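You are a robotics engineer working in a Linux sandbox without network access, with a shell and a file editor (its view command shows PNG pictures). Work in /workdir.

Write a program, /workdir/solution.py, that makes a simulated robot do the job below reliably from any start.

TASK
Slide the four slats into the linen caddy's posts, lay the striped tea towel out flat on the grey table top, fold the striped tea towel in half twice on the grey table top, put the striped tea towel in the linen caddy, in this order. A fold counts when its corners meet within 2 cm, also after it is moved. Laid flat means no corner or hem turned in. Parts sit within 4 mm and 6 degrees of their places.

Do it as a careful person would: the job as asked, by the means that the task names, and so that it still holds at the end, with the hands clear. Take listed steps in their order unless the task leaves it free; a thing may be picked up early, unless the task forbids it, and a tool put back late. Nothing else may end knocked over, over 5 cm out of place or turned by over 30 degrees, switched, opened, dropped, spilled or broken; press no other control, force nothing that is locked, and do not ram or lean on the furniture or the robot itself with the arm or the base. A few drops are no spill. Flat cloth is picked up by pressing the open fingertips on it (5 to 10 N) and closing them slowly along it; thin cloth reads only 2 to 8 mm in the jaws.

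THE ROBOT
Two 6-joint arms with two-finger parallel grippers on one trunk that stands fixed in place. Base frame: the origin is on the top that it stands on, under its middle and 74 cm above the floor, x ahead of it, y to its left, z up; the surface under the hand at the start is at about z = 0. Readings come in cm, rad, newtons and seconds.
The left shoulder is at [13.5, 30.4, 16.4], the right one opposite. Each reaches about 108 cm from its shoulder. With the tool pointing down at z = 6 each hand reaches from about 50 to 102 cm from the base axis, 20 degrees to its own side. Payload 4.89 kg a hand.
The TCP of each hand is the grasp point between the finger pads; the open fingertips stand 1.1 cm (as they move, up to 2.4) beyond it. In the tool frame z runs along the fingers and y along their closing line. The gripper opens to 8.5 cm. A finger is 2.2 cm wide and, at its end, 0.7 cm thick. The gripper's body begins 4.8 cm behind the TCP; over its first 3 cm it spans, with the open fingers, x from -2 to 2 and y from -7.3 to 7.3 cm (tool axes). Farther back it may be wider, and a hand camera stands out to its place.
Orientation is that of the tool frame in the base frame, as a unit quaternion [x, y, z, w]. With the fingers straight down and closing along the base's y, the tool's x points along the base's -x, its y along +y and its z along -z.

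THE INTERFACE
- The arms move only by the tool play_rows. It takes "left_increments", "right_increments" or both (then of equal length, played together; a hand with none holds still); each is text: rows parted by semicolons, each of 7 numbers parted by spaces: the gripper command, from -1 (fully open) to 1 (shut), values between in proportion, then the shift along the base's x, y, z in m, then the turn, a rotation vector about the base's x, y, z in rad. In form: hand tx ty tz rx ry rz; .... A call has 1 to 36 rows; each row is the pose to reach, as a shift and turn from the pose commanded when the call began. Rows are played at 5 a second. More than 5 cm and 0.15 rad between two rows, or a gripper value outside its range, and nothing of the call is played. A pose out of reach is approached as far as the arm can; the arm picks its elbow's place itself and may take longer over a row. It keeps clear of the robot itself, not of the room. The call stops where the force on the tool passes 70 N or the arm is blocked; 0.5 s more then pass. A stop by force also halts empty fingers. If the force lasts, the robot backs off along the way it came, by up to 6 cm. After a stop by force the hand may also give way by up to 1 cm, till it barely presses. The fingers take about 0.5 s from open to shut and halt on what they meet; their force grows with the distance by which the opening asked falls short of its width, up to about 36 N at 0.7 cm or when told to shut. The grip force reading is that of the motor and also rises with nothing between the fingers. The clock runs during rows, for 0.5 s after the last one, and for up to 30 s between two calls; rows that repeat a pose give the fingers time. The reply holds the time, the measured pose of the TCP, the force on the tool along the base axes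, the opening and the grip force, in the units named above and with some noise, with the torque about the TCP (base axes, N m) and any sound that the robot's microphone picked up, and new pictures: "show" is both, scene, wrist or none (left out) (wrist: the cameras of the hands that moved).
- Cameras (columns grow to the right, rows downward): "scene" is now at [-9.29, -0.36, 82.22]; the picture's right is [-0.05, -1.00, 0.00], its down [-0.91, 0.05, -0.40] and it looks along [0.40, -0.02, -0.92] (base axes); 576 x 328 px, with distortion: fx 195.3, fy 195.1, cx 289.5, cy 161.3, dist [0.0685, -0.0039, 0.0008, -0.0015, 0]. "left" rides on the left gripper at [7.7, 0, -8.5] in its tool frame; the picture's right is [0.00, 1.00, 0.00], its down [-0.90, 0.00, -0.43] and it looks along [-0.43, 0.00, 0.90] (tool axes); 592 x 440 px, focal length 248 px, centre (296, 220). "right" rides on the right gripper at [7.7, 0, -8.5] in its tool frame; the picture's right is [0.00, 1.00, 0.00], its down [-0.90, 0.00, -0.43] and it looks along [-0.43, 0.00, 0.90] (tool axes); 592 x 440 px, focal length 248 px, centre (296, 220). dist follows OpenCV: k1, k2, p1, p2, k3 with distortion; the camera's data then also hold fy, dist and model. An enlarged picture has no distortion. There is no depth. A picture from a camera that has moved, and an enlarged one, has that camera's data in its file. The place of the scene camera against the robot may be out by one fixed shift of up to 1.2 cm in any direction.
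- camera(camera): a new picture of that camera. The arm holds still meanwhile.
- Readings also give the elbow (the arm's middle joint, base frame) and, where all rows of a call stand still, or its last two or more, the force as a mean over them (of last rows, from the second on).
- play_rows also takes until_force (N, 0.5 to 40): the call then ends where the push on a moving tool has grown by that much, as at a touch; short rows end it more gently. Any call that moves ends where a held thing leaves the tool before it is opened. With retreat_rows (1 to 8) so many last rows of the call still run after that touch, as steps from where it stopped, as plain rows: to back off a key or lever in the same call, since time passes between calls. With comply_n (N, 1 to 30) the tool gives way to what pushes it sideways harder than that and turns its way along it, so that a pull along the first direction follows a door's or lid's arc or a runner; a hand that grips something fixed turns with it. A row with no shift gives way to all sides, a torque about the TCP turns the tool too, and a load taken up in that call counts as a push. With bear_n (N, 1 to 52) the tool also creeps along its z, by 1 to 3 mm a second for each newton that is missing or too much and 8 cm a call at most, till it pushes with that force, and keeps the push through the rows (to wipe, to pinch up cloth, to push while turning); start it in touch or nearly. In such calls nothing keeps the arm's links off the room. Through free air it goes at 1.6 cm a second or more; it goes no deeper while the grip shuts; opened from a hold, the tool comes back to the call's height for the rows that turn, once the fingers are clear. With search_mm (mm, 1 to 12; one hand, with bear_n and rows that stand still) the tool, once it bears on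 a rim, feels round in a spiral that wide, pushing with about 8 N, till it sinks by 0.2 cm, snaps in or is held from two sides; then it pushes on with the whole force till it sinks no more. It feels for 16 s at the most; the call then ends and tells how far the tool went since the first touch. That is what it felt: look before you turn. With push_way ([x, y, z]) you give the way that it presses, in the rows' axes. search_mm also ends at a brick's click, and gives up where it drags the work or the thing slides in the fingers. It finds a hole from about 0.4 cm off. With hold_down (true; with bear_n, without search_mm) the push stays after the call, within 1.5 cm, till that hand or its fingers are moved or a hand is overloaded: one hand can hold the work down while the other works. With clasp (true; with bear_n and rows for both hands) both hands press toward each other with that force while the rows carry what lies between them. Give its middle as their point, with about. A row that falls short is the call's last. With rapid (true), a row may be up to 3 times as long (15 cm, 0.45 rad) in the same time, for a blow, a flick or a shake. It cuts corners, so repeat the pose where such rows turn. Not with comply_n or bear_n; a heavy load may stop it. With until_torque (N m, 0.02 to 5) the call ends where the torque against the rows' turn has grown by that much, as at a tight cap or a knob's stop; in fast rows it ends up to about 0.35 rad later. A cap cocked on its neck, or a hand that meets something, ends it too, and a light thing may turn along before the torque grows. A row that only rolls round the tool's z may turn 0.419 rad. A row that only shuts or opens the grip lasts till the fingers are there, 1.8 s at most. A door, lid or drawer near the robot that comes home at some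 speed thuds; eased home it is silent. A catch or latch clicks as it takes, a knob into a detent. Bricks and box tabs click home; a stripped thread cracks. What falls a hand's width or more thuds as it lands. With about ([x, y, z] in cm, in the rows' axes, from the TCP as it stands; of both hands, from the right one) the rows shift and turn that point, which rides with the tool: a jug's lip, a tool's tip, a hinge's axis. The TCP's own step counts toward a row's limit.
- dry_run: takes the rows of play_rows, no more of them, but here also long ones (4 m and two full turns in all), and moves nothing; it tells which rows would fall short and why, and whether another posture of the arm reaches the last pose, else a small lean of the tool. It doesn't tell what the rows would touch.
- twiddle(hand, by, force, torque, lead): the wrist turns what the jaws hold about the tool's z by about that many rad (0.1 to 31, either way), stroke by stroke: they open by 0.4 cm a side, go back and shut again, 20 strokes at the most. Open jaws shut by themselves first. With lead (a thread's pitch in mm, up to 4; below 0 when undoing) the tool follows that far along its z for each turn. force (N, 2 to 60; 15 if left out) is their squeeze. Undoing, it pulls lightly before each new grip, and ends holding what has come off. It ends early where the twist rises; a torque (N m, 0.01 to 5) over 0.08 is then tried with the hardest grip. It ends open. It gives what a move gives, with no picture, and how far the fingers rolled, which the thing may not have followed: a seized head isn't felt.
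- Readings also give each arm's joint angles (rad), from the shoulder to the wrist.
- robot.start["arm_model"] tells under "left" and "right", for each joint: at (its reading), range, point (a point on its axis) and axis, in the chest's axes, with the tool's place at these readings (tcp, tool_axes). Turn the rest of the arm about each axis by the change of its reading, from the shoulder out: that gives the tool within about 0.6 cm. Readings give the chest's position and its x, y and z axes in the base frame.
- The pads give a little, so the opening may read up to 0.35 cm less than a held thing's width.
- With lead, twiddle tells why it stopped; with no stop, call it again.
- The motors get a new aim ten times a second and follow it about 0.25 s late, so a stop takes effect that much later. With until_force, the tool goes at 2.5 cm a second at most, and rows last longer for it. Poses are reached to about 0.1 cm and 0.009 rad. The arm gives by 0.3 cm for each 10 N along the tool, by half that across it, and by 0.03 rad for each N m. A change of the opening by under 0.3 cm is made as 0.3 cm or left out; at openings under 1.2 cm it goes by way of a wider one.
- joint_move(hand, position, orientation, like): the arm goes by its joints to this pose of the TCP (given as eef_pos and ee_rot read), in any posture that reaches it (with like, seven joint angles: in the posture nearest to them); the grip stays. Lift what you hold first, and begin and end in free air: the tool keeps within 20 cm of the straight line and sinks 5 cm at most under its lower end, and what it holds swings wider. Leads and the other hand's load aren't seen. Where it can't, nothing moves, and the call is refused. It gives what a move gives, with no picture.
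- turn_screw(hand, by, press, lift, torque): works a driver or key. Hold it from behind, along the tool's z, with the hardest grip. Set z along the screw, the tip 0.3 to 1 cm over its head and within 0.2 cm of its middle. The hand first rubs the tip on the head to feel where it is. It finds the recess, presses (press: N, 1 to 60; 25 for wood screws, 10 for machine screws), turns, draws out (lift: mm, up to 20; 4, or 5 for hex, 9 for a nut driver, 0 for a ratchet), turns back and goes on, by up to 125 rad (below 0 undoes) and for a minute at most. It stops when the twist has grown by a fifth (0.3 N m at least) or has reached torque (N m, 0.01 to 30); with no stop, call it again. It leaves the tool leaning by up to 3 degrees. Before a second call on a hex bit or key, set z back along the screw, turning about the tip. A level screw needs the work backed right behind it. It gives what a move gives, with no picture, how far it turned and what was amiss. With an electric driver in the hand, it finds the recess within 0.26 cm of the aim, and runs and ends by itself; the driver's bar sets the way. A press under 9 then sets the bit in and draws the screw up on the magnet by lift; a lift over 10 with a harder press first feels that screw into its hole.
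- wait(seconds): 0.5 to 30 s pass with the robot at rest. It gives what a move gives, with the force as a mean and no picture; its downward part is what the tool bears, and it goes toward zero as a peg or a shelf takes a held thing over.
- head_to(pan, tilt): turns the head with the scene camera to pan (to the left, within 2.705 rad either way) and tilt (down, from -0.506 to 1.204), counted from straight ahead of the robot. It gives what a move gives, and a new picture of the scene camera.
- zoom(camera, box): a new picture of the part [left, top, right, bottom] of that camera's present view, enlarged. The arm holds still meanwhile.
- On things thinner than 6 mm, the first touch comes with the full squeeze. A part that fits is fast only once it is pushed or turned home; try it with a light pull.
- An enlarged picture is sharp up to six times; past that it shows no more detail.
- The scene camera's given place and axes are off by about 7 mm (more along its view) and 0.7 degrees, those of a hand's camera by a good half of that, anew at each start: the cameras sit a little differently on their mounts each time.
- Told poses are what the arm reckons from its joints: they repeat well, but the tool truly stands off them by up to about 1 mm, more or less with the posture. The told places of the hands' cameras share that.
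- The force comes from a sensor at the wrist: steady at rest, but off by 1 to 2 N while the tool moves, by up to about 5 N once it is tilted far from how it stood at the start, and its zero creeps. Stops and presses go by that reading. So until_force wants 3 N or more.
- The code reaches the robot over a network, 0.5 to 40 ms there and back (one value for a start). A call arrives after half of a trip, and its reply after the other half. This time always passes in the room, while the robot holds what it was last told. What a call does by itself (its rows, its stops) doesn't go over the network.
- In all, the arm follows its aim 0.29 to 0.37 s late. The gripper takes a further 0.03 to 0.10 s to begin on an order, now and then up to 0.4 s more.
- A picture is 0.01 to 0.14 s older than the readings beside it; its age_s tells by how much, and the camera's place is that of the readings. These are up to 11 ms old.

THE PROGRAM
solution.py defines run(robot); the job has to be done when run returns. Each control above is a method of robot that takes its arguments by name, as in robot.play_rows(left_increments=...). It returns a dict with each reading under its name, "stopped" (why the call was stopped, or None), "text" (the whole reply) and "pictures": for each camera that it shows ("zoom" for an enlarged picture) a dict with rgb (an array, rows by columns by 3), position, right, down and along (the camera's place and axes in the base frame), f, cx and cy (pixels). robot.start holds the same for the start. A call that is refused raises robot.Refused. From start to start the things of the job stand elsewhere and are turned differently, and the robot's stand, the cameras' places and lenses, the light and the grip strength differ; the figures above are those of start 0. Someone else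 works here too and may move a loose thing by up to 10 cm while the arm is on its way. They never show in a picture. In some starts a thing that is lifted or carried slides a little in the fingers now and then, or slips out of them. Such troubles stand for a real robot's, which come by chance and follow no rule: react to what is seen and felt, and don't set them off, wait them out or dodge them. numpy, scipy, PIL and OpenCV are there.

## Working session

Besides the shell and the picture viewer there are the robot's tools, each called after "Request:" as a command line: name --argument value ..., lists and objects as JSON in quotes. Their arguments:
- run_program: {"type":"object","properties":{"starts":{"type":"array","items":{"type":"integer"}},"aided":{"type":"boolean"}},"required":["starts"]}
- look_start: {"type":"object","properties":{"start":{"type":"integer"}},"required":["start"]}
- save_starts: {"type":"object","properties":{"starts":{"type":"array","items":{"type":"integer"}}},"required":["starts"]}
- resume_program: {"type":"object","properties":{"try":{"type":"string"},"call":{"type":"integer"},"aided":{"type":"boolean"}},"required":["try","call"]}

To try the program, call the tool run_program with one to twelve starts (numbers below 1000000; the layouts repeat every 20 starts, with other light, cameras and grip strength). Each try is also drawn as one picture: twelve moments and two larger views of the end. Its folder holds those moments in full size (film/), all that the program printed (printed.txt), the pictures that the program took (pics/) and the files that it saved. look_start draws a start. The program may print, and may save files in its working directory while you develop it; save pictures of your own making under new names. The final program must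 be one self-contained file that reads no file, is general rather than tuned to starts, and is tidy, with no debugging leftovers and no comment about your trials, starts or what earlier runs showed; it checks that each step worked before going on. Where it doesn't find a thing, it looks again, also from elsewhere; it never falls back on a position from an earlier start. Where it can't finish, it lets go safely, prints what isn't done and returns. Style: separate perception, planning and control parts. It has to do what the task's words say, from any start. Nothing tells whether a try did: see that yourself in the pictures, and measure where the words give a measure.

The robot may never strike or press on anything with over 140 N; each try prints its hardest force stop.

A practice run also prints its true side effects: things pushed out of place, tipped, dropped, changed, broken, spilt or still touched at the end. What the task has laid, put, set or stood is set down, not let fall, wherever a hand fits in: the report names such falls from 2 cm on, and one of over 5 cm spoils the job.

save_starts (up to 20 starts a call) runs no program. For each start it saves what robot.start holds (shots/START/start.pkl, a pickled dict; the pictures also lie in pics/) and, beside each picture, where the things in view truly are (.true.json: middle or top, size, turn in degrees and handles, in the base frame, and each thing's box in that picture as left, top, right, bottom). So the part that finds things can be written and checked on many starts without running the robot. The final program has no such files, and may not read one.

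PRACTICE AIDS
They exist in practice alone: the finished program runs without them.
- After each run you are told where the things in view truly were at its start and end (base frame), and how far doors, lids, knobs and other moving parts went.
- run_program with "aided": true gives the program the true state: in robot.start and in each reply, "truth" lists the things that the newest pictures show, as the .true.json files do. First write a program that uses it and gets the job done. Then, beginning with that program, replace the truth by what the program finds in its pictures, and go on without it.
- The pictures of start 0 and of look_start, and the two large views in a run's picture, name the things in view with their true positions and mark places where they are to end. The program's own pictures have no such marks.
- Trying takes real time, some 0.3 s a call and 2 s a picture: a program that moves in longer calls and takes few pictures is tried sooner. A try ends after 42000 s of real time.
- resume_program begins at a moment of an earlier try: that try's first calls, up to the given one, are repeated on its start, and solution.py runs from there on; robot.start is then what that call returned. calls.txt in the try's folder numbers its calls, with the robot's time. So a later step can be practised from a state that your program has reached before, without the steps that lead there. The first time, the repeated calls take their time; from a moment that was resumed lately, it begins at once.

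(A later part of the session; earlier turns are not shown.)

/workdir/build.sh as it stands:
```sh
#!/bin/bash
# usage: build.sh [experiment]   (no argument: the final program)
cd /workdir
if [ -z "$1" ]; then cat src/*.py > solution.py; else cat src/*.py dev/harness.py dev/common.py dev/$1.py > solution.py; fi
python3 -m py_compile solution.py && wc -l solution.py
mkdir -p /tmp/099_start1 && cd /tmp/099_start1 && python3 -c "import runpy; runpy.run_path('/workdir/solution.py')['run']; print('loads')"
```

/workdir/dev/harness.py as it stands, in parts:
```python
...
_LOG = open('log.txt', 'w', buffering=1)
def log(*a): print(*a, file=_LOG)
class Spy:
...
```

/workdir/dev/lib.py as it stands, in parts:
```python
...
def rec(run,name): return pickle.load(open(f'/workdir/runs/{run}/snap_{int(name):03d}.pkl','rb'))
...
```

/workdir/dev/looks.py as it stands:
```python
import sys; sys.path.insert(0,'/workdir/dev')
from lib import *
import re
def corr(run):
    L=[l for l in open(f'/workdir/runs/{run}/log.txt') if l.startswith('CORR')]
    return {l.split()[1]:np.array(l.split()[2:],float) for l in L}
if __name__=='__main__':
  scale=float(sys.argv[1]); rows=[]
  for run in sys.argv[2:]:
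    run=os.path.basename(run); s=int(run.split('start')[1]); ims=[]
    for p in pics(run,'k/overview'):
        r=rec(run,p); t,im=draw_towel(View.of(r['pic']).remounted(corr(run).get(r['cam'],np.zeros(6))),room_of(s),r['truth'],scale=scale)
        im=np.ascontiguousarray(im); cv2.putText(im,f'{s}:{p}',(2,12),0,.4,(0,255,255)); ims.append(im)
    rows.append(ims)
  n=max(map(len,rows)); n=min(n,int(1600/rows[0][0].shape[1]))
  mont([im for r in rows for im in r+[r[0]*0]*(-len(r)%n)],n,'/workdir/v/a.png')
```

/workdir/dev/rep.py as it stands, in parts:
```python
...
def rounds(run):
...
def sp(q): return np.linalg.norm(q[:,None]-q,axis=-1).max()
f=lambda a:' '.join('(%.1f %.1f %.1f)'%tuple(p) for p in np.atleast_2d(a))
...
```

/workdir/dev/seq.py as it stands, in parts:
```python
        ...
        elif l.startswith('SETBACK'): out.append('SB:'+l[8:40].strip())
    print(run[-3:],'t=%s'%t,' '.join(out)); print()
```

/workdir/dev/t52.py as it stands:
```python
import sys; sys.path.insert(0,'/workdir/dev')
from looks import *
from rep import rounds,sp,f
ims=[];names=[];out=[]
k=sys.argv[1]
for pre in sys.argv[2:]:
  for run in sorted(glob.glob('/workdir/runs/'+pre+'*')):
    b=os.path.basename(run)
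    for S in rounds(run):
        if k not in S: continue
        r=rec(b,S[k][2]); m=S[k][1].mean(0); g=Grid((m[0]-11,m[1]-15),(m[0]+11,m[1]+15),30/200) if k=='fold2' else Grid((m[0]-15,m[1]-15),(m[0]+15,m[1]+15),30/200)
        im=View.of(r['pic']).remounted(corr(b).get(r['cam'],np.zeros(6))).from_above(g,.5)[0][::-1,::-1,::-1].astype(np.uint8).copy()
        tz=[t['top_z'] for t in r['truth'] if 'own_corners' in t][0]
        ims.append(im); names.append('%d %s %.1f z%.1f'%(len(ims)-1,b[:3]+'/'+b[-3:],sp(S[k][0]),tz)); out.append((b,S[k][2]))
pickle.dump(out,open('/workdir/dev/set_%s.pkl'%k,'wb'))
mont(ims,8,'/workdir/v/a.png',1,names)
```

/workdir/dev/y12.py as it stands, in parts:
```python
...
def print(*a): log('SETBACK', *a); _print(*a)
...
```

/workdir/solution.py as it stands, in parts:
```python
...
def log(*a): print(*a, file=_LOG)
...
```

```bash
cd /workdir/dev && cat smoke.py | head -40; sed -i 's/^def log(\*a): print(\*a, file=_LOG)/import builtins\ndef log(*a): builtins.print(*a, file=_LOG)/' harness.py && sed -n 4,7p harness.py
```

```text
from looks import *
import lib
class Fake:
    class Refused(Exception): pass
    def __init__(s):
        s.start=pickle.load(open('/workdir/shots/2/start.pkl','rb')); s.r={k:v for k,v in s.start.items() if k!='pictures'}; s.r['text']=''; s.r['stopped']=None; s.t=0
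    def play_rows(s,**kw):
        for h in HANDS:
            if h+'_increments' in kw:
                R=np.array([r.split() for r in kw[h+'_increments'].split(';')],float); assert len(R)<=36 and np.abs(R[:,0]).max()<=1
                D=np.diff(np.r_[np.zeros((1,7)),R],axis=0); rot=Rotation.from_rotvec(np.r_[np.zeros((1,3)),R[:,4:]])
                assert np.linalg.norm(D[:,1:4],axis=1).max()<=.05 and (rot[1:]*rot[:-1].inv()).magnitude().max()<=.15,'step'
                s.r[h+'_eef_pos']=list(np.array(s.r[h+'_eef_pos'])+100*R[-1,1:4]); s.r[h+'_ee_rot']=list((rot[-1]*Rotation.from_quat(s.r[h+'_ee_rot'])).as_quat()); s.r[h+'_opening']=max((1-R[-1,0])*4.25,.3)
                if reach_to_spare(h,np.array(s.r[h+'_eef_pos']))<0: print('far',h,s.r[h+'_eef_pos'])
        s.t+=len(R)*.2+.7; return dict(s.r)
    def wait(s,seconds): s.t+=seconds+.5; return dict(s.r)
def towel(run,p):
    r=rec(run,p); return Towel.on_table(View.of(r['pic']).remounted(corr(run)[r['cam']]),room_of(int(run.split('start')[1])))
if __name__=='__main__':
  for run,ps in (('057_start62',(283,302,326)),('056_start44',(235,254,273))):
    rb=Fake(); arms=Arms(rb); cams=Cameras(rb,arms); cams.look=lambda *a:None; w=CaddyWatch(arms,cams); f=TowelFolder(arms,cams,w); f.room=room_of(int(run[-2:])); w.caddy=f.room.caddy
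    T=[towel(run,p) for p in ps]
    f.hands.touch=lambda h: arms.shift([h],-1.5*UP); f.hands.tighten=lambda s:42.5; f.look=lambda *a:T[1]; w.measure=lambda:None; f.look_into_caddy=lambda:None
    lib.TUNE.update(low=1.3,keep=1.0,arch=[(0.2,10,.6),(.5,18,0,0,-.3)]); e=hem_ends(T[0],f.room); f.take_hem(e); f.lay_out(); f.smooth_corners(T[0]); T[0].lies_flat=lambda:False; f.smooth_corners(T[0]); print(rb.t); f.fold_lengthwise(T[0]); print(rb.t); f.fold_across(T[1]); print(rb.t); f.stow(T[2]); print(rb.t, arms.aims[RIGHT].place)
    for t,c,i in ((T[1],FAR_RIGHT,5),(T[2],FAR_LEFT,7)): print(t.oblong().round(1).tolist(),[(p.place,p.yaw) for p in edge_slide(t,c,i,(50,-73))])
    print([[p.place.round() for p in w.viewpoints(h)][:4] for h in HANDS])
import pickle, time, sys, traceback, os
np.set_printoptions(precision=2, suppress=True, linewidth=200)
_LOG = open('log.txt', 'w', buffering=1)
import builtins
```

```bash
cd /workdir && cat > dev/precheck.py <<'EOF'
"""runs solution.py on a fake robot that replays pictures of an earlier run, to catch harness errors"""
import sys, os, runpy, pickle, traceback, re
sys.path.insert(0,'/workdir/dev')
from smoke import Fake, rec, np
run=sys.argv[1] if len(sys.argv)>1 else '073_start187'
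P=[int(l.split()[0][1:]) for l in open(f'/workdir/runs/{run}/log.txt') if ' PIC ' in l]
class F(Fake):
    k=0
    def zoom(s,camera,box):
        s.k+=1
        if s.k>12: raise SystemExit('ok so far')
        r=rec(run,P[s.k-1]); return dict(pictures={'zoom':r['pic']},truth=r['truth'],text='')
os.makedirs('/tmp/099_start1',exist_ok=True); os.chdir('/tmp/099_start1')
rb=F(); rb.r['clock']=0.
runpy.run_path('/workdir/solution.py')['run'](rb)
EOF
./build.sh y12 && python3 dev/precheck.py; tail -2 /tmp/099_start1/log.txt | cut -c1-150
```

```text
2204 solution.py
loads
#37 t=0.0 rying/fit_next/take_stock/inspect/view_from/rest | l [np.float64(48.106), np.float64(30.524000000000004), np.float64(32.723)] y1.6 F[0.0, 0.
  NOTE ok so far
```

Request:
run_program --starts '[190,191,192,193,194,195,196,197,198,199,200,201]' --aided true

```text
start 190: the program ran to its end; ended at 1172 s after 550 calls; force stops 0; side effects: none; picture: runs/075_start190/film.png
truly, at the start (base frame, cm): linen caddy middle [45.5, 7.5, 3.2], turned 90.0 degrees; long green slat middle [42.0, 23.6, 3.3], turned 176.0 degrees; short green slat middle [42.3, 27.0, 3.3], turned 176.0 degrees; short green slat middle [42.5, 30.4, 3.3], turned 176.0 degrees; long green slat middle [42.8, 33.8, 3.3], turned 176.0 degrees; striped tea towel middle [44.3, -27.4, 2.1], its own corners [[32.4, -29.8, 0.1], [35.9, -20.3, 0.1], [41.0, -20.1, 0.1], [53.1, -34.0, 0.1]], 21% lying open; grey table top top [27.0, -11.0, 0.0], turned 90.0 degrees; linen caddy top [45.5, 7.5, 0.8], turned 90.0 degrees; slat rack middle [42.4, 28.7, 1.1], turned 86.0 degrees
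truly, at the end (base frame, cm): linen caddy middle [45.5, 7.5, 3.2], turned 90.0 degrees; long green slat middle [45.4, -3.4, 3.3], turned -180.0 degrees; short green slat middle [59.5, 7.6, 3.3], turned 90.0 degrees; short green slat middle [31.6, 7.7, 3.3], turned 90.0 degrees; long green slat middle [45.5, 18.5, 3.3], turned -180.0 degrees; striped tea towel middle [38.9, -36.7, 0.3], its own corners [[30.8, -58.4, 1.1], [25.4, -56.0, 0.5], [34.4, -13.8, 1.2], [35.4, -15.3, 1.0]], 54% lying open; grey table top top [27.0, -11.0, 0.0], turned 90.0 degrees; linen caddy top [45.5, 7.5, 0.8], turned 90.0 degrees; slat rack middle [42.4, 28.9, 1.1], turned 86.0 degrees
Setback: the second fold has not come out even
Setback: the first fold has not come out even
cut off

start 191: the program ran to its end; ended at 1263 s after 584 calls; force stops 0; side effects: none; picture: runs/075_start191/film.png
truly, at the start (base frame, cm): linen caddy middle [45.5, 7.5, 3.2], turned 90.0 degrees; long green slat middle [42.7, 23.5, 3.3], turned -174.0 degrees; short green slat middle [42.3, 26.9, 3.3], turned -174.0 degrees; short green slat middle [41.9, 30.3, 3.3], turned -174.0 degrees; long green slat middle [41.6, 33.7, 3.3], turned -174.0 degrees; striped tea towel middle [44.3, -27.4, 2.1], its own corners [[32.4, -29.8, 0.1], [35.9, -20.3, 0.1], [41.0, -20.1, 0.1], [53.1, -34.0, 0.1]], 21% lying open; grey table top top [27.0, -11.0, 0.0], turned 90.0 degrees; linen caddy top [45.5, 7.5, 0.8], turned 90.0 degrees; slat rack middle [42.1, 28.6, 1.1], turned 96.0 degrees
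truly, at the end (base frame, cm): linen caddy middle [46.7, 7.4, 3.2], turned 90.0 degrees; long green slat middle [46.7, -3.6, 3.3], turned 180.0 degrees; short green slat middle [60.7, 7.3, 3.3], turned -90.0 degrees; short green slat middle [32.8, 7.3, 3.3], turned -90.0 degrees; long green slat middle [46.8, 18.3, 3.3], turned -180.0 degrees; striped tea towel middle [42.4, -34.6, 0.3], its own corners [[35.0, -62.8, 2.0], [57.4, -44.6, 1.4], [33.2, -8.5, 0.7], [59.0, -24.7, 0.4]], 61% lying open; grey table top top [27.0, -11.0, 0.0], turned 90.0 degrees; linen caddy top [46.7, 7.4, 0.8], turned 90.0 degrees; slat rack middle [42.1, 28.5, 1.1], turned 96.0 degrees
Setback: stopped in row 16 (left hand): the held thing left the tool; the commanded pose is now the measured one
Setback: stopped in row 7 (left hand): the held thing left the tool; the commanded pose is now the measured one
Setback: the second fold has not come out even
cut off

start 192: the program ran to its end; ended at 1185 s after 527 calls; force stops 0; side effects: none; picture: runs/075_start192/film.png
truly, at the start (base frame, cm): linen caddy middle [50.5, 7.5, 3.2], turned 90.0 degrees; long green slat middle [52.8, 23.3, 3.3], turned 177.0 degrees; short green slat middle [52.9, 26.7, 3.3], turned 177.0 degrees; short green slat middle [53.1, 30.1, 3.3], turned 177.0 degrees; long green slat middle [53.3, 33.5, 3.3], turned 177.0 degrees; striped tea towel middle [49.3, -27.4, 2.1], its own corners [[37.4, -29.8, 0.1], [40.9, -20.3, 0.1], [46.0, -20.1, 0.1], [58.1, -34.0, 0.1]], 21% lying open; grey table top top [32.0, -11.0, 0.0], turned 90.0 degrees; linen caddy top [50.5, 7.5, 0.8], turned 90.0 degrees; slat rack middle [53.0, 28.4, 1.1], turned 87.0 degrees
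truly, at the end (base frame, cm): linen caddy middle [50.5, 7.5, 3.2], turned 90.0 degrees; long green slat middle [50.6, 18.4, 3.3], turned 180.0 degrees; short green slat middle [36.6, 7.6, 3.3], turned 90.0 degrees; short green slat middle [64.5, 7.4, 3.3], turned 90.0 degrees; long green slat middle [50.4, -3.5, 3.3], turned -180.0 degrees; striped tea towel middle [41.9, -34.3, 0.5], its own corners [[57.3, -45.0, 0.5], [33.6, -60.1, 0.1], [58.1, -22.8, 1.6], [31.7, -11.1, 2.3]], 58% lying open; grey table top top [32.0, -11.0, 0.0], turned 90.0 degrees; linen caddy top [50.5, 7.5, 0.8], turned 90.0 degrees; slat rack middle [53.0, 28.4, 1.1], turned 87.0 degrees
cut off

start 193: the program ran to its end; ended at 541 s after 281 calls; force stops 0; side effects: none; picture: runs/075_start193/film.png
truly, at the start (base frame, cm): linen caddy middle [49.4, 6.6, 3.2], turned 89.0 degrees; long green slat middle [48.6, 23.6, 3.3], turned 171.0 degrees; short green slat middle [49.1, 27.0, 3.3], turned 171.0 degrees; short green slat middle [49.6, 30.4, 3.3], turned 171.0 degrees; long green slat middle [50.1, 33.7, 3.3], turned 171.0 degrees; striped tea towel middle [44.3, -27.4, 2.1], its own corners [[32.4, -29.8, 0.1], [35.9, -20.3, 0.1], [41.0, -20.1, 0.1], [53.1, -34.0, 0.1]], 21% lying open; grey table top top [27.0, -11.0, 0.0], turned 90.0 degrees; linen caddy top [49.4, 6.6, 0.8], turned 89.0 degrees; slat rack middle [49.4, 28.7, 1.1], turned 81.0 degrees
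truly, at the end (base frame, cm): linen caddy middle [49.5, 6.6, 3.2], turned 89.0 degrees; long green slat middle [49.3, -4.4, 3.3], turned 179.0 degrees; short green slat middle [63.5, 6.5, 3.3], turned 89.0 degrees; short green slat middle [35.6, 6.9, 3.3], turned 90.0 degrees; long green slat middle [49.6, 17.6, 3.3], turned 179.0 degrees; striped tea towel middle [50.0, 7.5, 1.7], its own corners [[37.5, 12.6, 1.3], [38.2, 12.5, 1.4], [38.1, 12.7, 0.9], [38.2, 12.4, 1.1]], 24% lying open; grey table top top [27.0, -11.0, 0.0], turned 90.0 degrees; linen caddy top [49.5, 6.6, 0.8], turned 89.0 degrees; slat rack middle [49.4, 29.1, 1.1], turned 81.0 degrees
flaws []

start 194: the program ran to its end; ended at 532 s after 280 calls; force stops 0; side effects: none; picture: runs/075_start194/film.png
truly, at the start (base frame, cm): linen caddy middle [50.5, 7.5, 3.2], turned 90.0 degrees; long green slat middle [52.5, 23.1, 3.3], turned 176.0 degrees; short green slat middle [52.8, 26.5, 3.3], turned 176.0 degrees; short green slat middle [53.0, 29.8, 3.3], turned 176.0 degrees; long green slat middle [53.3, 33.2, 3.3], turned 176.0 degrees; striped tea towel middle [49.3, -27.4, 2.1], its own corners [[37.4, -29.8, 0.1], [40.9, -20.3, 0.1], [46.0, -20.1, 0.1], [58.1, -34.0, 0.1]], 21% lying open; grey table top top [32.0, -11.0, 0.0], turned 90.0 degrees; linen caddy top [50.5, 7.5, 0.8], turned 90.0 degrees; slat rack middle [52.9, 28.1, 1.1], turned 86.0 degrees
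truly, at the end (base frame, cm): linen caddy middle [50.5, 7.5, 3.2], turned 90.0 degrees; long green slat middle [50.5, -3.4, 3.3], turned -180.0 degrees; short green slat middle [64.4, 7.5, 3.3], turned 90.0 degrees; short green slat middle [36.6, 7.5, 3.3], turned 90.0 degrees; long green slat middle [50.5, 18.5, 3.3], turned -180.0 degrees; striped tea towel middle [50.5, 8.6, 1.6], its own corners [[38.4, 14.0, 1.3], [39.0, 14.1, 1.4], [38.4, 14.5, 1.0], [38.7, 14.3, 1.2]], 24% lying open; grey table top top [32.0, -11.0, 0.0], turned 90.0 degrees; linen caddy top [50.5, 7.5, 0.8], turned 90.0 degrees; slat rack middle [52.9, 28.2, 1.1], turned 86.0 degrees
flaws []

start 195: the program ran to its end; ended at 1119 s after 531 calls; force stops 0; side effects: none; picture: runs/075_start195/film.png
truly, at the start (base frame, cm): linen caddy middle [45.5, 7.5, 3.2], turned 90.0 degrees; long green slat middle [43.8, 22.6, 3.3], turned -179.0 degrees; short green slat middle [43.7, 26.0, 3.3], turned -179.0 degrees; short green slat middle [43.6, 29.4, 3.3], turned -179.0 degrees; long green slat middle [43.6, 32.8, 3.3], turned -179.0 degrees; striped tea towel middle [44.3, -27.4, 2.1], its own corners [[32.4, -29.8, 0.1], [35.9, -20.3, 0.1], [41.0, -20.1, 0.1], [53.1, -34.0, 0.1]], 21% lying open; grey table top top [27.0, -11.0, 0.0], turned 90.0 degrees; linen caddy top [45.5, 7.5, 0.8], turned 90.0 degrees; slat rack middle [43.7, 27.7, 1.1], turned 91.0 degrees
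truly, at the end (base frame, cm): linen caddy middle [45.3, 7.4, 3.2], turned 90.0 degrees; long green slat middle [45.4, 18.3, 3.3], turned 180.0 degrees; short green slat middle [31.4, 7.5, 3.3], turned -90.0 degrees; short green slat middle [59.2, 7.5, 3.3], turned -90.0 degrees; long green slat middle [45.4, -3.5, 3.3], turned 180.0 degrees; striped tea towel middle [49.0, -37.2, 0.1], its own corners [[33.6, -13.5, 0.1], [64.3, -15.7, 1.0], [63.7, -60.2, 0.1], [32.5, -58.0, 0.1]], 100% lying open; grey table top top [27.0, -11.0, 0.0], turned 90.0 degrees; linen caddy top [45.3, 7.4, 0.8], turned 90.0 degrees; slat rack middle [43.7, 27.6, 1.1], turned 91.0 degrees
Setback: the second fold has not come out even
Setback: no second corner is within reach
cut off

start 196: the program ran to its end; ended at 1125 s after 540 calls; force stops 0; side effects: none; picture: runs/075_start196/film.png
truly, at the start (base frame, cm): linen caddy middle [45.5, 7.5, 3.2], turned 90.0 degrees; long green slat middle [46.4, 24.2, 3.3], turned 180.0 degrees; short green slat middle [46.4, 27.6, 3.3], turned 180.0 degrees; short green slat middle [46.4, 31.0, 3.3], turned 180.0 degrees; long green slat middle [46.5, 34.4, 3.3], turned 180.0 degrees; striped tea towel middle [44.3, -27.4, 2.1], its own corners [[32.4, -29.8, 0.1], [35.9, -20.3, 0.1], [41.0, -20.1, 0.1], [53.1, -34.0, 0.1]], 21% lying open; grey table top top [27.0, -11.0, 0.0], turned 90.0 degrees; linen caddy top [45.5, 7.5, 0.8], turned 90.0 degrees; slat rack middle [46.4, 29.3, 1.1], turned 90.0 degrees
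truly, at the end (base frame, cm): linen caddy middle [45.5, 7.6, 3.2], turned 90.0 degrees; long green slat middle [45.5, -3.3, 3.3], turned 180.0 degrees; short green slat middle [59.4, 7.5, 3.3], turned 90.0 degrees; short green slat middle [31.5, 7.5, 3.3], turned 90.0 degrees; long green slat middle [45.5, 18.6, 3.3], turned 180.0 degrees; striped tea towel middle [48.2, -39.9, 0.1], its own corners [[33.6, -15.8, 1.3], [64.7, -17.8, 0.3], [61.9, -63.4, 1.0], [31.4, -60.2, 1.2]], 100% lying open; grey table top top [27.0, -11.0, 0.0], turned 90.0 degrees; linen caddy top [45.5, 7.6, 0.8], turned 90.0 degrees; slat rack middle [46.4, 29.5, 1.1], turned 90.0 degrees
Setback: the second fold has not come out even
cut off

start 197: the program ran to its end; ended at 535 s after 273 calls; force stops 0; side effects: none; picture: runs/075_start197/film.png
truly, at the start (base frame, cm): linen caddy middle [45.5, 7.5, 3.2], turned 90.0 degrees; long green slat middle [43.5, 23.1, 3.3], turned 179.0 degrees; short green slat middle [43.6, 26.5, 3.3], turned 179.0 degrees; short green slat middle [43.6, 29.9, 3.3], turned 179.0 degrees; long green slat middle [43.7, 33.3, 3.3], turned 179.0 degrees; striped tea towel middle [44.3, -27.4, 2.1], its own corners [[32.4, -29.8, 0.1], [35.9, -20.3, 0.1], [41.0, -20.1, 0.1], [53.1, -34.0, 0.1]], 21% lying open; grey table top top [27.0, -11.0, 0.0], turned 90.0 degrees; linen caddy top [45.5, 7.5, 0.8], turned 90.0 degrees; slat rack middle [43.6, 28.2, 1.1], turned 89.0 degrees
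truly, at the end (base frame, cm): linen caddy middle [45.5, 7.5, 3.2], turned 90.0 degrees; long green slat middle [45.6, -3.5, 3.3], turned 180.0 degrees; short green slat middle [59.5, 7.5, 3.3], turned 90.0 degrees; short green slat middle [31.6, 7.4, 3.3], turned 90.0 degrees; long green slat middle [45.7, 18.5, 3.3], turned 180.0 degrees; striped tea towel middle [45.4, 8.2, 1.5], its own corners [[32.9, 11.8, 1.7], [34.0, 12.2, 1.7], [32.4, 12.2, 1.0], [33.5, 13.3, 1.8]], 26% lying open; grey table top top [27.0, -11.0, 0.0], turned 90.0 degrees; linen caddy top [45.5, 7.5, 0.8], turned 90.0 degrees; slat rack middle [43.6, 28.3, 1.1], turned 89.0 degrees
flaws []

start 198: the program ran to its end; ended at 1103 s after 526 calls; force stops 0; side effects: none; picture: runs/075_start198/film.png
truly, at the start (base frame, cm): linen caddy middle [45.5, 7.5, 3.2], turned 90.0 degrees; long green slat middle [45.8, 23.0, 3.3], turned -177.0 degrees; short green slat middle [45.6, 26.4, 3.3], turned -177.0 degrees; short green slat middle [45.5, 29.8, 3.3], turned -177.0 degrees; long green slat middle [45.3, 33.2, 3.3], turned -177.0 degrees; striped tea towel middle [44.3, -27.4, 2.1], its own corners [[32.4, -29.8, 0.1], [35.9, -20.3, 0.1], [41.0, -20.1, 0.1], [53.1, -34.0, 0.1]], 21% lying open; grey table top top [27.0, -11.0, 0.0], turned 90.0 degrees; linen caddy top [45.5, 7.5, 0.8], turned 90.0 degrees; slat rack middle [45.6, 28.1, 1.1], turned 93.0 degrees
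truly, at the end (base frame, cm): linen caddy middle [45.5, 7.4, 3.2], turned 90.0 degrees; long green slat middle [45.6, -3.6, 3.3], turned -180.0 degrees; short green slat middle [59.4, 7.4, 3.3], turned -90.0 degrees; short green slat middle [31.5, 7.3, 3.3], turned -90.0 degrees; long green slat middle [45.5, 18.3, 3.3], turned -180.0 degrees; striped tea towel middle [58.4, -38.7, 0.7], its own corners [[66.3, -27.2, 1.2], [65.6, -27.6, 0.5], [64.8, -27.7, 0.2], [64.8, -28.1, 0.1]], 28% lying open; grey table top top [27.0, -11.0, 0.0], turned 90.0 degrees; linen caddy top [45.5, 7.4, 0.8], turned 90.0 degrees; slat rack middle [45.6, 27.8, 1.1], turned 93.0 degrees
Setback: stopped in row 1 (left hand): the held thing left the tool; the commanded pose is now the measured one
Setback: the second fold has not come out even
Setback: the second fold has not come out even
cut off

start 199: the program ran to its end; ended at 538 s after 283 calls; force stops 0; side effects: none; picture: runs/075_start199/film.png
truly, at the start (base frame, cm): linen caddy middle [49.2, 6.7, 3.2], turned 93.0 degrees; long green slat middle [49.6, 23.0, 3.3], turned 179.0 degrees; short green slat middle [49.6, 26.4, 3.3], turned 179.0 degrees; short green slat middle [49.6, 29.8, 3.3], turned 179.0 degrees; long green slat middle [49.7, 33.2, 3.3], turned 179.0 degrees; striped tea towel middle [44.3, -27.4, 2.1], its own corners [[32.4, -29.8, 0.1], [35.9, -20.3, 0.1], [41.0, -20.1, 0.1], [53.1, -34.0, 0.1]], 21% lying open; grey table top top [27.0, -11.0, 0.0], turned 90.0 degrees; linen caddy top [49.2, 6.7, 0.8], turned 93.0 degrees; slat rack middle [49.6, 28.1, 1.1], turned 89.0 degrees
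truly, at the end (base frame, cm): linen caddy middle [49.1, 6.7, 3.2], turned 93.0 degrees; long green slat middle [49.7, -4.2, 3.3], turned -177.0 degrees; short green slat middle [63.0, 7.3, 3.3], turned 93.0 degrees; short green slat middle [35.2, 6.0, 3.3], turned 93.0 degrees; long green slat middle [48.5, 17.7, 3.3], turned -177.0 degrees; striped tea towel middle [49.2, 7.7, 1.6], its own corners [[37.1, 12.7, 1.3], [37.2, 12.6, 1.5], [37.0, 13.0, 1.0], [37.1, 12.6, 1.1]], 24% lying open; grey table top top [27.0, -11.0, 0.0], turned 90.0 degrees; linen caddy top [49.1, 6.7, 0.8], turned 93.0 degrees; slat rack middle [49.6, 28.2, 1.1], turned 89.0 degrees
flaws []

start 200: the program ran to its end; ended at 1055 s after 451 calls; force stops 0; side effects: none; picture: runs/075_start200/film.png
truly, at the start (base frame, cm): linen caddy middle [49.2, 16.6, 3.2], turned 97.0 degrees; long green slat middle [45.5, 32.9, 3.3], turned 180.0 degrees; short green slat middle [45.5, 36.3, 3.3], turned 180.0 degrees; short green slat middle [45.5, 39.7, 3.3], turned 180.0 degrees; long green slat middle [45.5, 43.1, 3.3], turned 180.0 degrees; striped tea towel middle [44.3, -17.4, 2.1], its own corners [[32.4, -19.8, 0.1], [35.9, -10.3, 0.1], [41.0, -10.1, 0.1], [53.1, -24.0, 0.1]], 21% lying open; grey table top top [27.0, -1.0, 0.0], turned 90.0 degrees; linen caddy top [49.2, 16.6, 0.8], turned 97.0 degrees; slat rack middle [45.5, 38.0, 1.1], turned 90.0 degrees
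truly, at the end (base frame, cm): linen caddy middle [49.2, 16.6, 3.2], turned 97.0 degrees; long green slat middle [50.5, 5.6, 3.3], turned -173.0 degrees; short green slat middle [63.0, 18.3, 3.3], turned 97.0 degrees; short green slat middle [35.3, 14.8, 3.3], turned 97.0 degrees; long green slat middle [47.8, 27.4, 3.3], turned -173.0 degrees; striped tea towel middle [49.3, -33.6, 0.1], its own corners [[34.9, -57.8, 0.1], [66.2, -55.1, 0.1], [62.1, -9.9, 0.1], [31.6, -13.4, 0.1]], 98% lying open; grey table top top [27.0, -1.0, 0.0], turned 90.0 degrees; linen caddy top [49.2, 16.6, 0.8], turned 97.0 degrees; slat rack middle [45.5, 37.8, 1.1], turned 90.0 degrees
cut off

start 201: the program ran to its end; ended at 1161 s after 552 calls; force stops 0; side effects: none; picture: runs/075_start201/film.png
truly, at the start (base frame, cm): linen caddy middle [46.4, 8.1, 3.2], turned 91.0 degrees; long green slat middle [46.7, 23.8, 3.3], turned -177.0 degrees; short green slat middle [46.6, 27.2, 3.3], turned -177.0 degrees; short green slat middle [46.4, 30.5, 3.3], turned -177.0 degrees; long green slat middle [46.2, 33.9, 3.3], turned -177.0 degrees; striped tea towel middle [44.3, -27.4, 2.1], its own corners [[32.4, -29.8, 0.1], [35.9, -20.3, 0.1], [41.0, -20.1, 0.1], [53.1, -34.0, 0.1]], 21% lying open; grey table top top [27.0, -11.0, 0.0], turned 90.0 degrees; linen caddy top [46.4, 8.1, 0.8], turned 91.0 degrees; slat rack middle [46.5, 28.9, 1.1], turned 93.0 degrees
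truly, at the end (base frame, cm): linen caddy middle [46.4, 8.1, 3.2], turned 91.0 degrees; long green slat middle [46.6, -2.9, 3.3], turned -179.0 degrees; short green slat middle [60.4, 8.3, 3.3], turned -89.0 degrees; short green slat middle [32.5, 7.7, 3.3], turned -89.0 degrees; long green slat middle [46.2, 19.0, 3.3], turned -179.0 degrees; striped tea towel middle [46.5, 9.4, 1.3], its own corners [[34.7, 14.8, 1.5], [35.2, 14.7, 1.3], [34.4, 14.9, 1.2], [33.9, 15.0, 1.1]], 26% lying open; grey table top top [27.0, -11.0, 0.0], turned 90.0 degrees; linen caddy top [46.4, 8.1, 0.8], turned 91.0 degrees; slat rack middle [46.5, 28.9, 1.1], turned 93.0 degrees
flaws []
```

```bash
cd /workdir/dev && sed -i "s/print(run\[-3:\],'t=%s'%t,' '.join(out)); print()/print(run[-3:],'t=%s'%t,re.sub(r'(OUT !\\\\S+ )+','OUT ',' '.join(out)).replace('LENGTHWISE','F1').replace('ACROSS','F2'))/" seq.py && python3 seq.py 075 | cut -c1-700; for r in ../runs/075*; do echo ${r: -3} $(grep -A3 "STAGE fold2" $r/log.txt | grep -o "lies_folded [A-Za-z]*\|run_through [A-Za-z]*"); done; python3 t52.py fold2 075
```

```text
190 t=1172.1 [0.22] UP [0.44] [0.58] HEM [#209 flat z1.4,1.2] F1 [0.53] F2 [0.50] F2 [0.28] SB:Setback: the second fold has not !8.48/8.53 [0.28] UP [0.39] [0.35] [0.46] [0.66] HEM [#361 a1.00 m2.0 u1.7 z0.1,0.5] HEM [#384 a1.02 m1.4 u1.1 z0.1,0.1] HEM [#408 flat z0.1,1.0] UP [0.37] [0.60] HEM [#480 a1.01 m2.5 u1.6 z0.1,2.0] HEM [#503 flat z1.4,1.6] F1 [0.52] SB:Setback: the first fold has not !8.53/8.48 [0.52] HEM
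191 t=1262.8 SB:Setback: stopped in row 16 (left !0.0 SB:Setback: stopped in row 7 (left [0.21] UP [0.50] [0.56] HEM [0.87] HEM [#308 flat z1.2,1.2] F1 [0.52] F2 [0.50] F2 [0.27] SB:Setback: the second fold has not !8.53/8.53 [0.27] UP [0.35] [0.36] HEM [0.64] UP [0.48] [0.54] HEM [#496 a1.00 m2.3 u1.9 z0.1,0.1] HEM [#519 flat z1.3,0.1] HEM [#542 flat z1.0,0.6] UP [0.51]
192 t=1185.2 [0.23] UP [0.51] [0.59] HEM [#201 a1.02 m1.4 u1.7 z2.4,1.3] HEM [#226 a1.04 m1.3 u1.3 z0.8,1.4] HEM [#249 flat z1.3,1.1] UP [0.58] [0.60] HEM [#306 flat z0.1,0.6] HEM [#338 a1.03 m1.3 u1.0 z0.1,0.9] HEM [#359 flat z1.1,0.4] HEM [#391 flat z0.7,1.3] HEM [#420 a0.92 m4.0 u2.3 z1.3,0.8] HEM [#442 a0.91 m4.3 u1.2 z0.4,1.7] HEM [#464 a1.04 m1.5 u1.1 z0.8,0.1] HEM [#488 flat z0.3,1.3] UP [0.55]
193 t=541.0 [0.21] UP [0.46] [0.87] HEM [#199 flat z1.3,1.1] F1 [0.53] F2 [0.50] F2 [0.27] STOW [0.24]
194 t=532.3 [0.22] UP [0.45] [0.89] HEM [#195 flat z1.3,1.2] F1 [0.53] F2 [0.50] F2 [0.26] STOW [0.24]
195 t=1119.2 [0.22] UP [0.49] [0.59] HEM [#201 flat z1.2,1.2] HEM [#231 flat z1.2,2.0] F1 [0.52] F2 [0.50] F2 [0.27] SB:Setback: the second fold has not !8.53/8.53 [0.27] UP [0.24] SB:Setback: no second corner is wit !8.53/0.32 [0.25] UP [0.35] [0.62] HEM [0.65] UP [0.42] [0.57] HEM [0.80] HEM [#450 flat z0.3,0.1] HEM [#481 flat z0.1,0.2] HEM [#509 a1.01 m1.7 u1.1 z1.3,1.2] HEM
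196 t=1125.3 [0.21] UP [0.50] [0.88] HEM [#196 flat z0.1,1.2] HEM [#227 flat z0.1,1.2] HEM [#260 flat z0.2,1.2] HEM [#289 flat z1.0,1.3] F1 [0.52] F2 [0.49] F2 [0.27] SB:Setback: the second fold has not !8.48/8.52 [0.27] UP [0.28] [0.36] [0.33] [0.35] [0.44] [0.62] HEM [0.59] HEM [#519 a0.96 m2.4 u1.6 z0.1,0.6] HEM
197 t=535.3 [0.22] UP [0.51] [#169 a1.00 m1.9 u1.7 z0.1,0.3] HEM [#191 flat z1.4,1.2] F1 [0.52] F2 [0.50] F2 [0.28] STOW [0.26]
198 t=1103.1 [0.21] UP [0.46] [0.57] HEM [0.84] HEM SB:Setback: stopped in row 1 (left !0.0/0.25 [0.85] UP [0.47] [0.53] [0.59] [0.59] HEM [#311 a1.00 m1.6 u2.0 z2.6,1.7] HEM [#335 flat z1.3,1.4] F1 [0.53] F2 [0.50] F2 [0.27] SB:Setback: the second fold has not !8.53/8.53 [0.27] UP [0.39] [0.52] HEM [#449 a1.02 m1.8 u1.7 z0.1,1.1] HEM [#470 flat z1.4,1.3] F1 [0.53] F2 [0.50] F2 [0.27] SB:Setback: the second fold has not !8.49/8.53
199 t=537.8 [0.21] UP [0.47] [0.89] HEM [#201 flat z1.2,1.1] F1 [0.53] F2 [0.50] F2 [0.26] STOW [0.24]
200 t=1054.8 [0.21] UP [0.45] [0.58] HEM [0.89] HEM [0.90] HEM [#237 a0.91 m6.7 u2.0 z3.2,1.1] UP [0.38] [0.39] [0.52] [0.58] HEM [#335 flat z0.1,1.6] HEM [#360 flat z0.1,0.1] HEM [0.86] UP [0.42] [0.60] HEM
201 t=1160.9 [0.22] UP [0.44] [0.57] HEM [0.87] HEM [#243 flat z1.1,1.7] HEM [#263 flat z0.3,0.9] UP [0.40] [0.53] [0.48] [0.57] HEM [0.90] HEM [#396 a1.02 m1.1 u2.1 z0.1,0.8] HEM [#417 a0.99 m4.2 u1.3 z0.1,0.3] UP [0.38] [0.67] HEM [#475 flat z1.1,1.5] F1 [0.52] F2 [0.49] F2 [0.28] STOW [0.26]
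190 lies_folded False
191 lies_folded True run_through False
192
193 lies_folded True run_through True
194 lies_folded True run_through True
195 lies_folded True run_through False
196 lies_folded True run_through False
197 lies_folded True run_through True
198 lies_folded True run_through False lies_folded True run_through False
199 lies_folded True run_through True
200
201 lies_folded True run_through True
```

View /workdir/v/a.png

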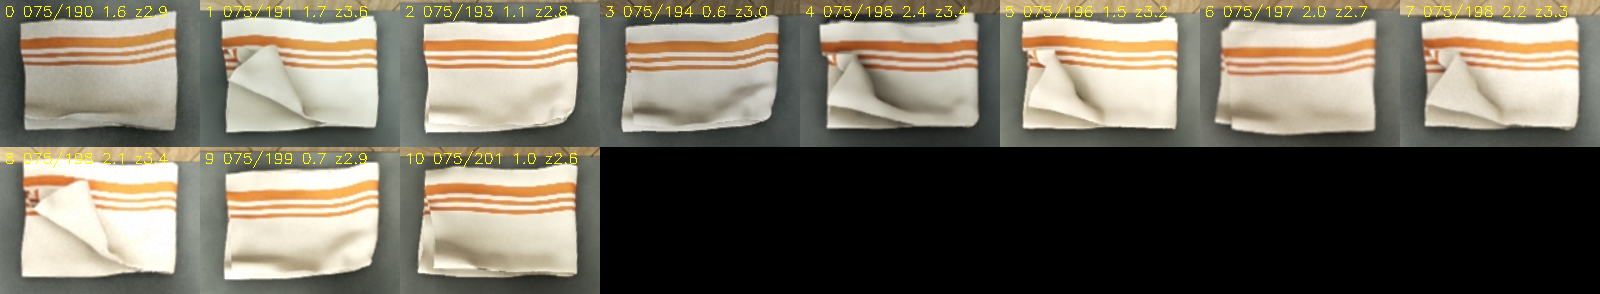

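```bash
cd /workdir/dev && python3 - <<'EOF'
from rep import *
for run in sorted(glob.glob('/workdir/runs/07[35]*')):
    for S in rounds(run):
        if 'fold2' not in S: continue
        i=S['i']; d=S['fold1'][0][i]; q=S['fold2'][0][i]
        print(run[14:17],run[-3:],'order',i,'f1#%d'%S['fold1'][2],'f2#%d %.1f'%(S['fold2'][2],sp(q)),f(q-q[1]*[1,1,0]))
EOF
grep -h -B1 -A1 "STAGE fold2" ../runs/075_start190/log.txt | cut -c1-200; grep -n "fold_across/carry\|scoop/grip" ../runs/075_start19[1568]/log.txt | cut -c19-90
```

```text
073 172 order [3, 2, 1, 0] f1#218 f2#254 1.0 (0.4 -0.2 0.2) (0.0 0.0 0.2) (-0.5 -0.5 0.6) (-0.2 -0.4 0.4)
073 172 order [1, 0, 3, 2] f1#397 f2#433 1.4 (-0.3 -0.7 0.3) (0.0 0.0 0.1) (-0.4 0.3 0.3) (-1.0 0.5 0.3)
073 173 order [3, 2, 1, 0] f1#218 f2#254 1.2 (-0.2 -0.2 0.3) (0.0 0.0 0.1) (-0.1 0.8 0.6) (0.0 1.0 0.4)
073 174 order [3, 2, 1, 0] f1#216 f2#252 1.0 (-0.4 -0.5 0.7) (0.0 0.0 0.3) (-0.2 -0.5 1.1) (0.0 -0.4 0.9)
073 176 order [3, 2, 1, 0] f1#238 f2#274 0.5 (0.1 -0.1 0.4) (0.0 0.0 0.3) (-0.3 -0.2 0.6) (-0.2 0.2 0.5)
073 176 order [3, 2, 1, 0] f1#418 f2#454 0.8 (0.4 0.3 0.3) (0.0 0.0 0.1) (0.0 0.7 0.5) (0.0 0.6 0.4)
073 177 order [3, 2, 1, 0] f1#216 f2#254 1.4 (-0.3 -0.3 0.3) (0.0 0.0 0.1) (0.4 0.9 0.6) (-0.3 0.9 0.4)
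073 178 order [2, 3, 0, 1] f1#248 f2#284 1.9 (-0.2 0.1 0.2) (0.0 0.0 0.1) (-0.1 1.6 1.1) (-1.0 1.4 0.4)
073 179 order [3, 2, 1, 0] f1#262 f2#298 0.6 (-0.1 0.1 0.3) (0.0 0.0 0.2) (-0.3 0.0 0.7) (-0.1 0.1 0.5)
073 180 order [3, 2, 1, 0] f1#224 f2#260 1.0 (-0.1 -0.2 0.3) (0.0 0.0 0.1) (-0.6 -0.7 0.6) (-0.4 -0.4 0.4)
073 180 order [3, 2, 1, 0] f1#402 f2#438 0.8 (-0.4 -0.3 0.3) (0.0 0.0 0.1) (-0.2 -0.4 0.3) (-0.7 -0.1 0.4)
073 187 order [3, 2, 1, 0] f1#225 f2#261 0.6 (-0.4 -0.1 0.3) (0.0 0.0 0.1) (-0.1 0.2 0.7) (0.0 0.2 0.5)
075 190 order [3, 2, 1, 0] f1#230 f2#264 1.6 (0.1 -0.1 0.2) (0.0 0.0 0.1) (0.3 1.5 0.3) (-0.3 1.0 0.2)
075 191 order [2, 3, 0, 1] f1#329 f2#364 1.7 (0.1 0.0 0.2) (0.0 0.0 0.1) (0.9 1.1 1.0) (0.3 1.0 0.5)
075 193 order [3, 2, 1, 0] f1#218 f2#253 1.1 (0.0 -0.1 0.3) (0.0 0.0 0.1) (0.2 0.6 0.6) (0.4 0.9 0.5)
075 194 order [3, 2, 1, 0] f1#216 f2#252 0.6 (-0.1 -0.1 0.4) (0.0 0.0 0.2) (-0.3 0.0 0.7) (-0.3 0.3 0.5)
075 195 order [2, 3, 0, 1] f1#252 f2#281 2.4 (0.1 0.4 0.2) (0.0 0.0 0.1) (-0.1 2.2 1.1) (0.9 0.7 0.5)
075 196 order [2, 3, 0, 1] f1#308 f2#343 1.5 (0.3 0.2 0.3) (0.0 0.0 0.1) (0.8 1.0 0.8) (0.8 0.6 0.5)
075 197 order [3, 2, 1, 0] f1#210 f2#245 2.0 (0.6 -1.1 1.1) (0.0 0.0 0.1) (-0.6 -0.3 0.6) (-0.5 0.4 0.5)
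075 198 order [2, 3, 0, 1] f1#355 f2#384 2.2 (0.1 -0.3 0.2) (0.0 0.0 0.1) (-0.1 1.7 0.8) (-0.9 1.7 0.1)
075 198 order [2, 3, 0, 1] f1#490 f2#520 2.1 (0.0 0.4 0.2) (0.0 0.0 0.1) (1.5 0.9 1.2) (0.8 0.5 0.5)
075 199 order [3, 2, 1, 0] f1#220 f2#255 0.7 (-0.3 0.0 0.3) (0.0 0.0 0.1) (-0.2 0.3 0.7) (0.0 0.3 0.5)
075 201 order [2, 3, 0, 1] f1#495 f2#524 1.0 (0.0 -0.4 0.3) (0.0 0.0 0.2) (0.1 0.0 0.6) (-0.3 -0.9 0.5)
TOWEL  area 0.28 size [16.14 23.61 17.83 22.56] uneven 0.7 oblong [[45.4, -26.8], [61.6, -26.0], [63.3, -49.6], [45.5, -49.3]] [([63.4, -49.3], 1.03), ([61.4, -26.1], 1.02)]
STAGE fold2 264
  > lies_folded False (0.0s)
91/log.txt:372:#339 t=610.0 ep_trying/attempt/fold_across/bend_up/scoop/
91/log.txt:379:#346 t=627.1 _away/keep_trying/attempt/fold_across/scoop/
91/log.txt:380:#347 t=634.9 p_trying/attempt/fold_across/carry/lead/comp
91/log.txt:381:#348 t=640.0 p_trying/attempt/fold_across/carry/lead/comp
95/log.txt:294:#262 t=474.0 ep_trying/attempt/fold_across/bend_up/scoop/
95/log.txt:301:#269 t=491.2 _away/keep_trying/attempt/fold_across/scoop/
95/log.txt:302:#270 t=499.1 p_trying/attempt/fold_across/carry/lead/comp
95/log.txt:303:#271 t=504.2 p_trying/attempt/fold_across/carry/lead/comp
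96/log.txt:360:#318 t=603.9 ep_trying/attempt/fold_across/bend_up/scoop/
96/log.txt:367:#325 t=621.2 _away/keep_trying/attempt/fold_across/scoop/
96/log.txt:368:#326 t=629.1 p_trying/attempt/fold_across/carry/lead/comp
96/log.txt:369:#327 t=634.2 p_trying/attempt/fold_across/carry/lead/comp
98/log.txt:419:#365 t=731.8 ep_trying/attempt/fold_across/bend_up/scoop/
98/log.txt:426:#372 t=748.4 _away/keep_trying/attempt/fold_across/scoop/
98/log.txt:427:#373 t=756.2 p_trying/attempt/fold_across/carry/lead/comp
98/log.txt:428:#374 t=761.2 p_trying/attempt/fold_across/carry/lead/comp
98/log.txt:586:#501 t=1049.9 ep_trying/attempt/fold_across/bend_up/scoop
98/log.txt:593:#508 t=1066.7 _away/keep_trying/attempt/fold_across/scoop
98/log.txt:594:#509 t=1074.5 p_trying/attempt/fold_across/carry/lead/com
98/log.txt:595:#510 t=1079.5 p_trying/attempt/fold_across/carry/lead/com
```

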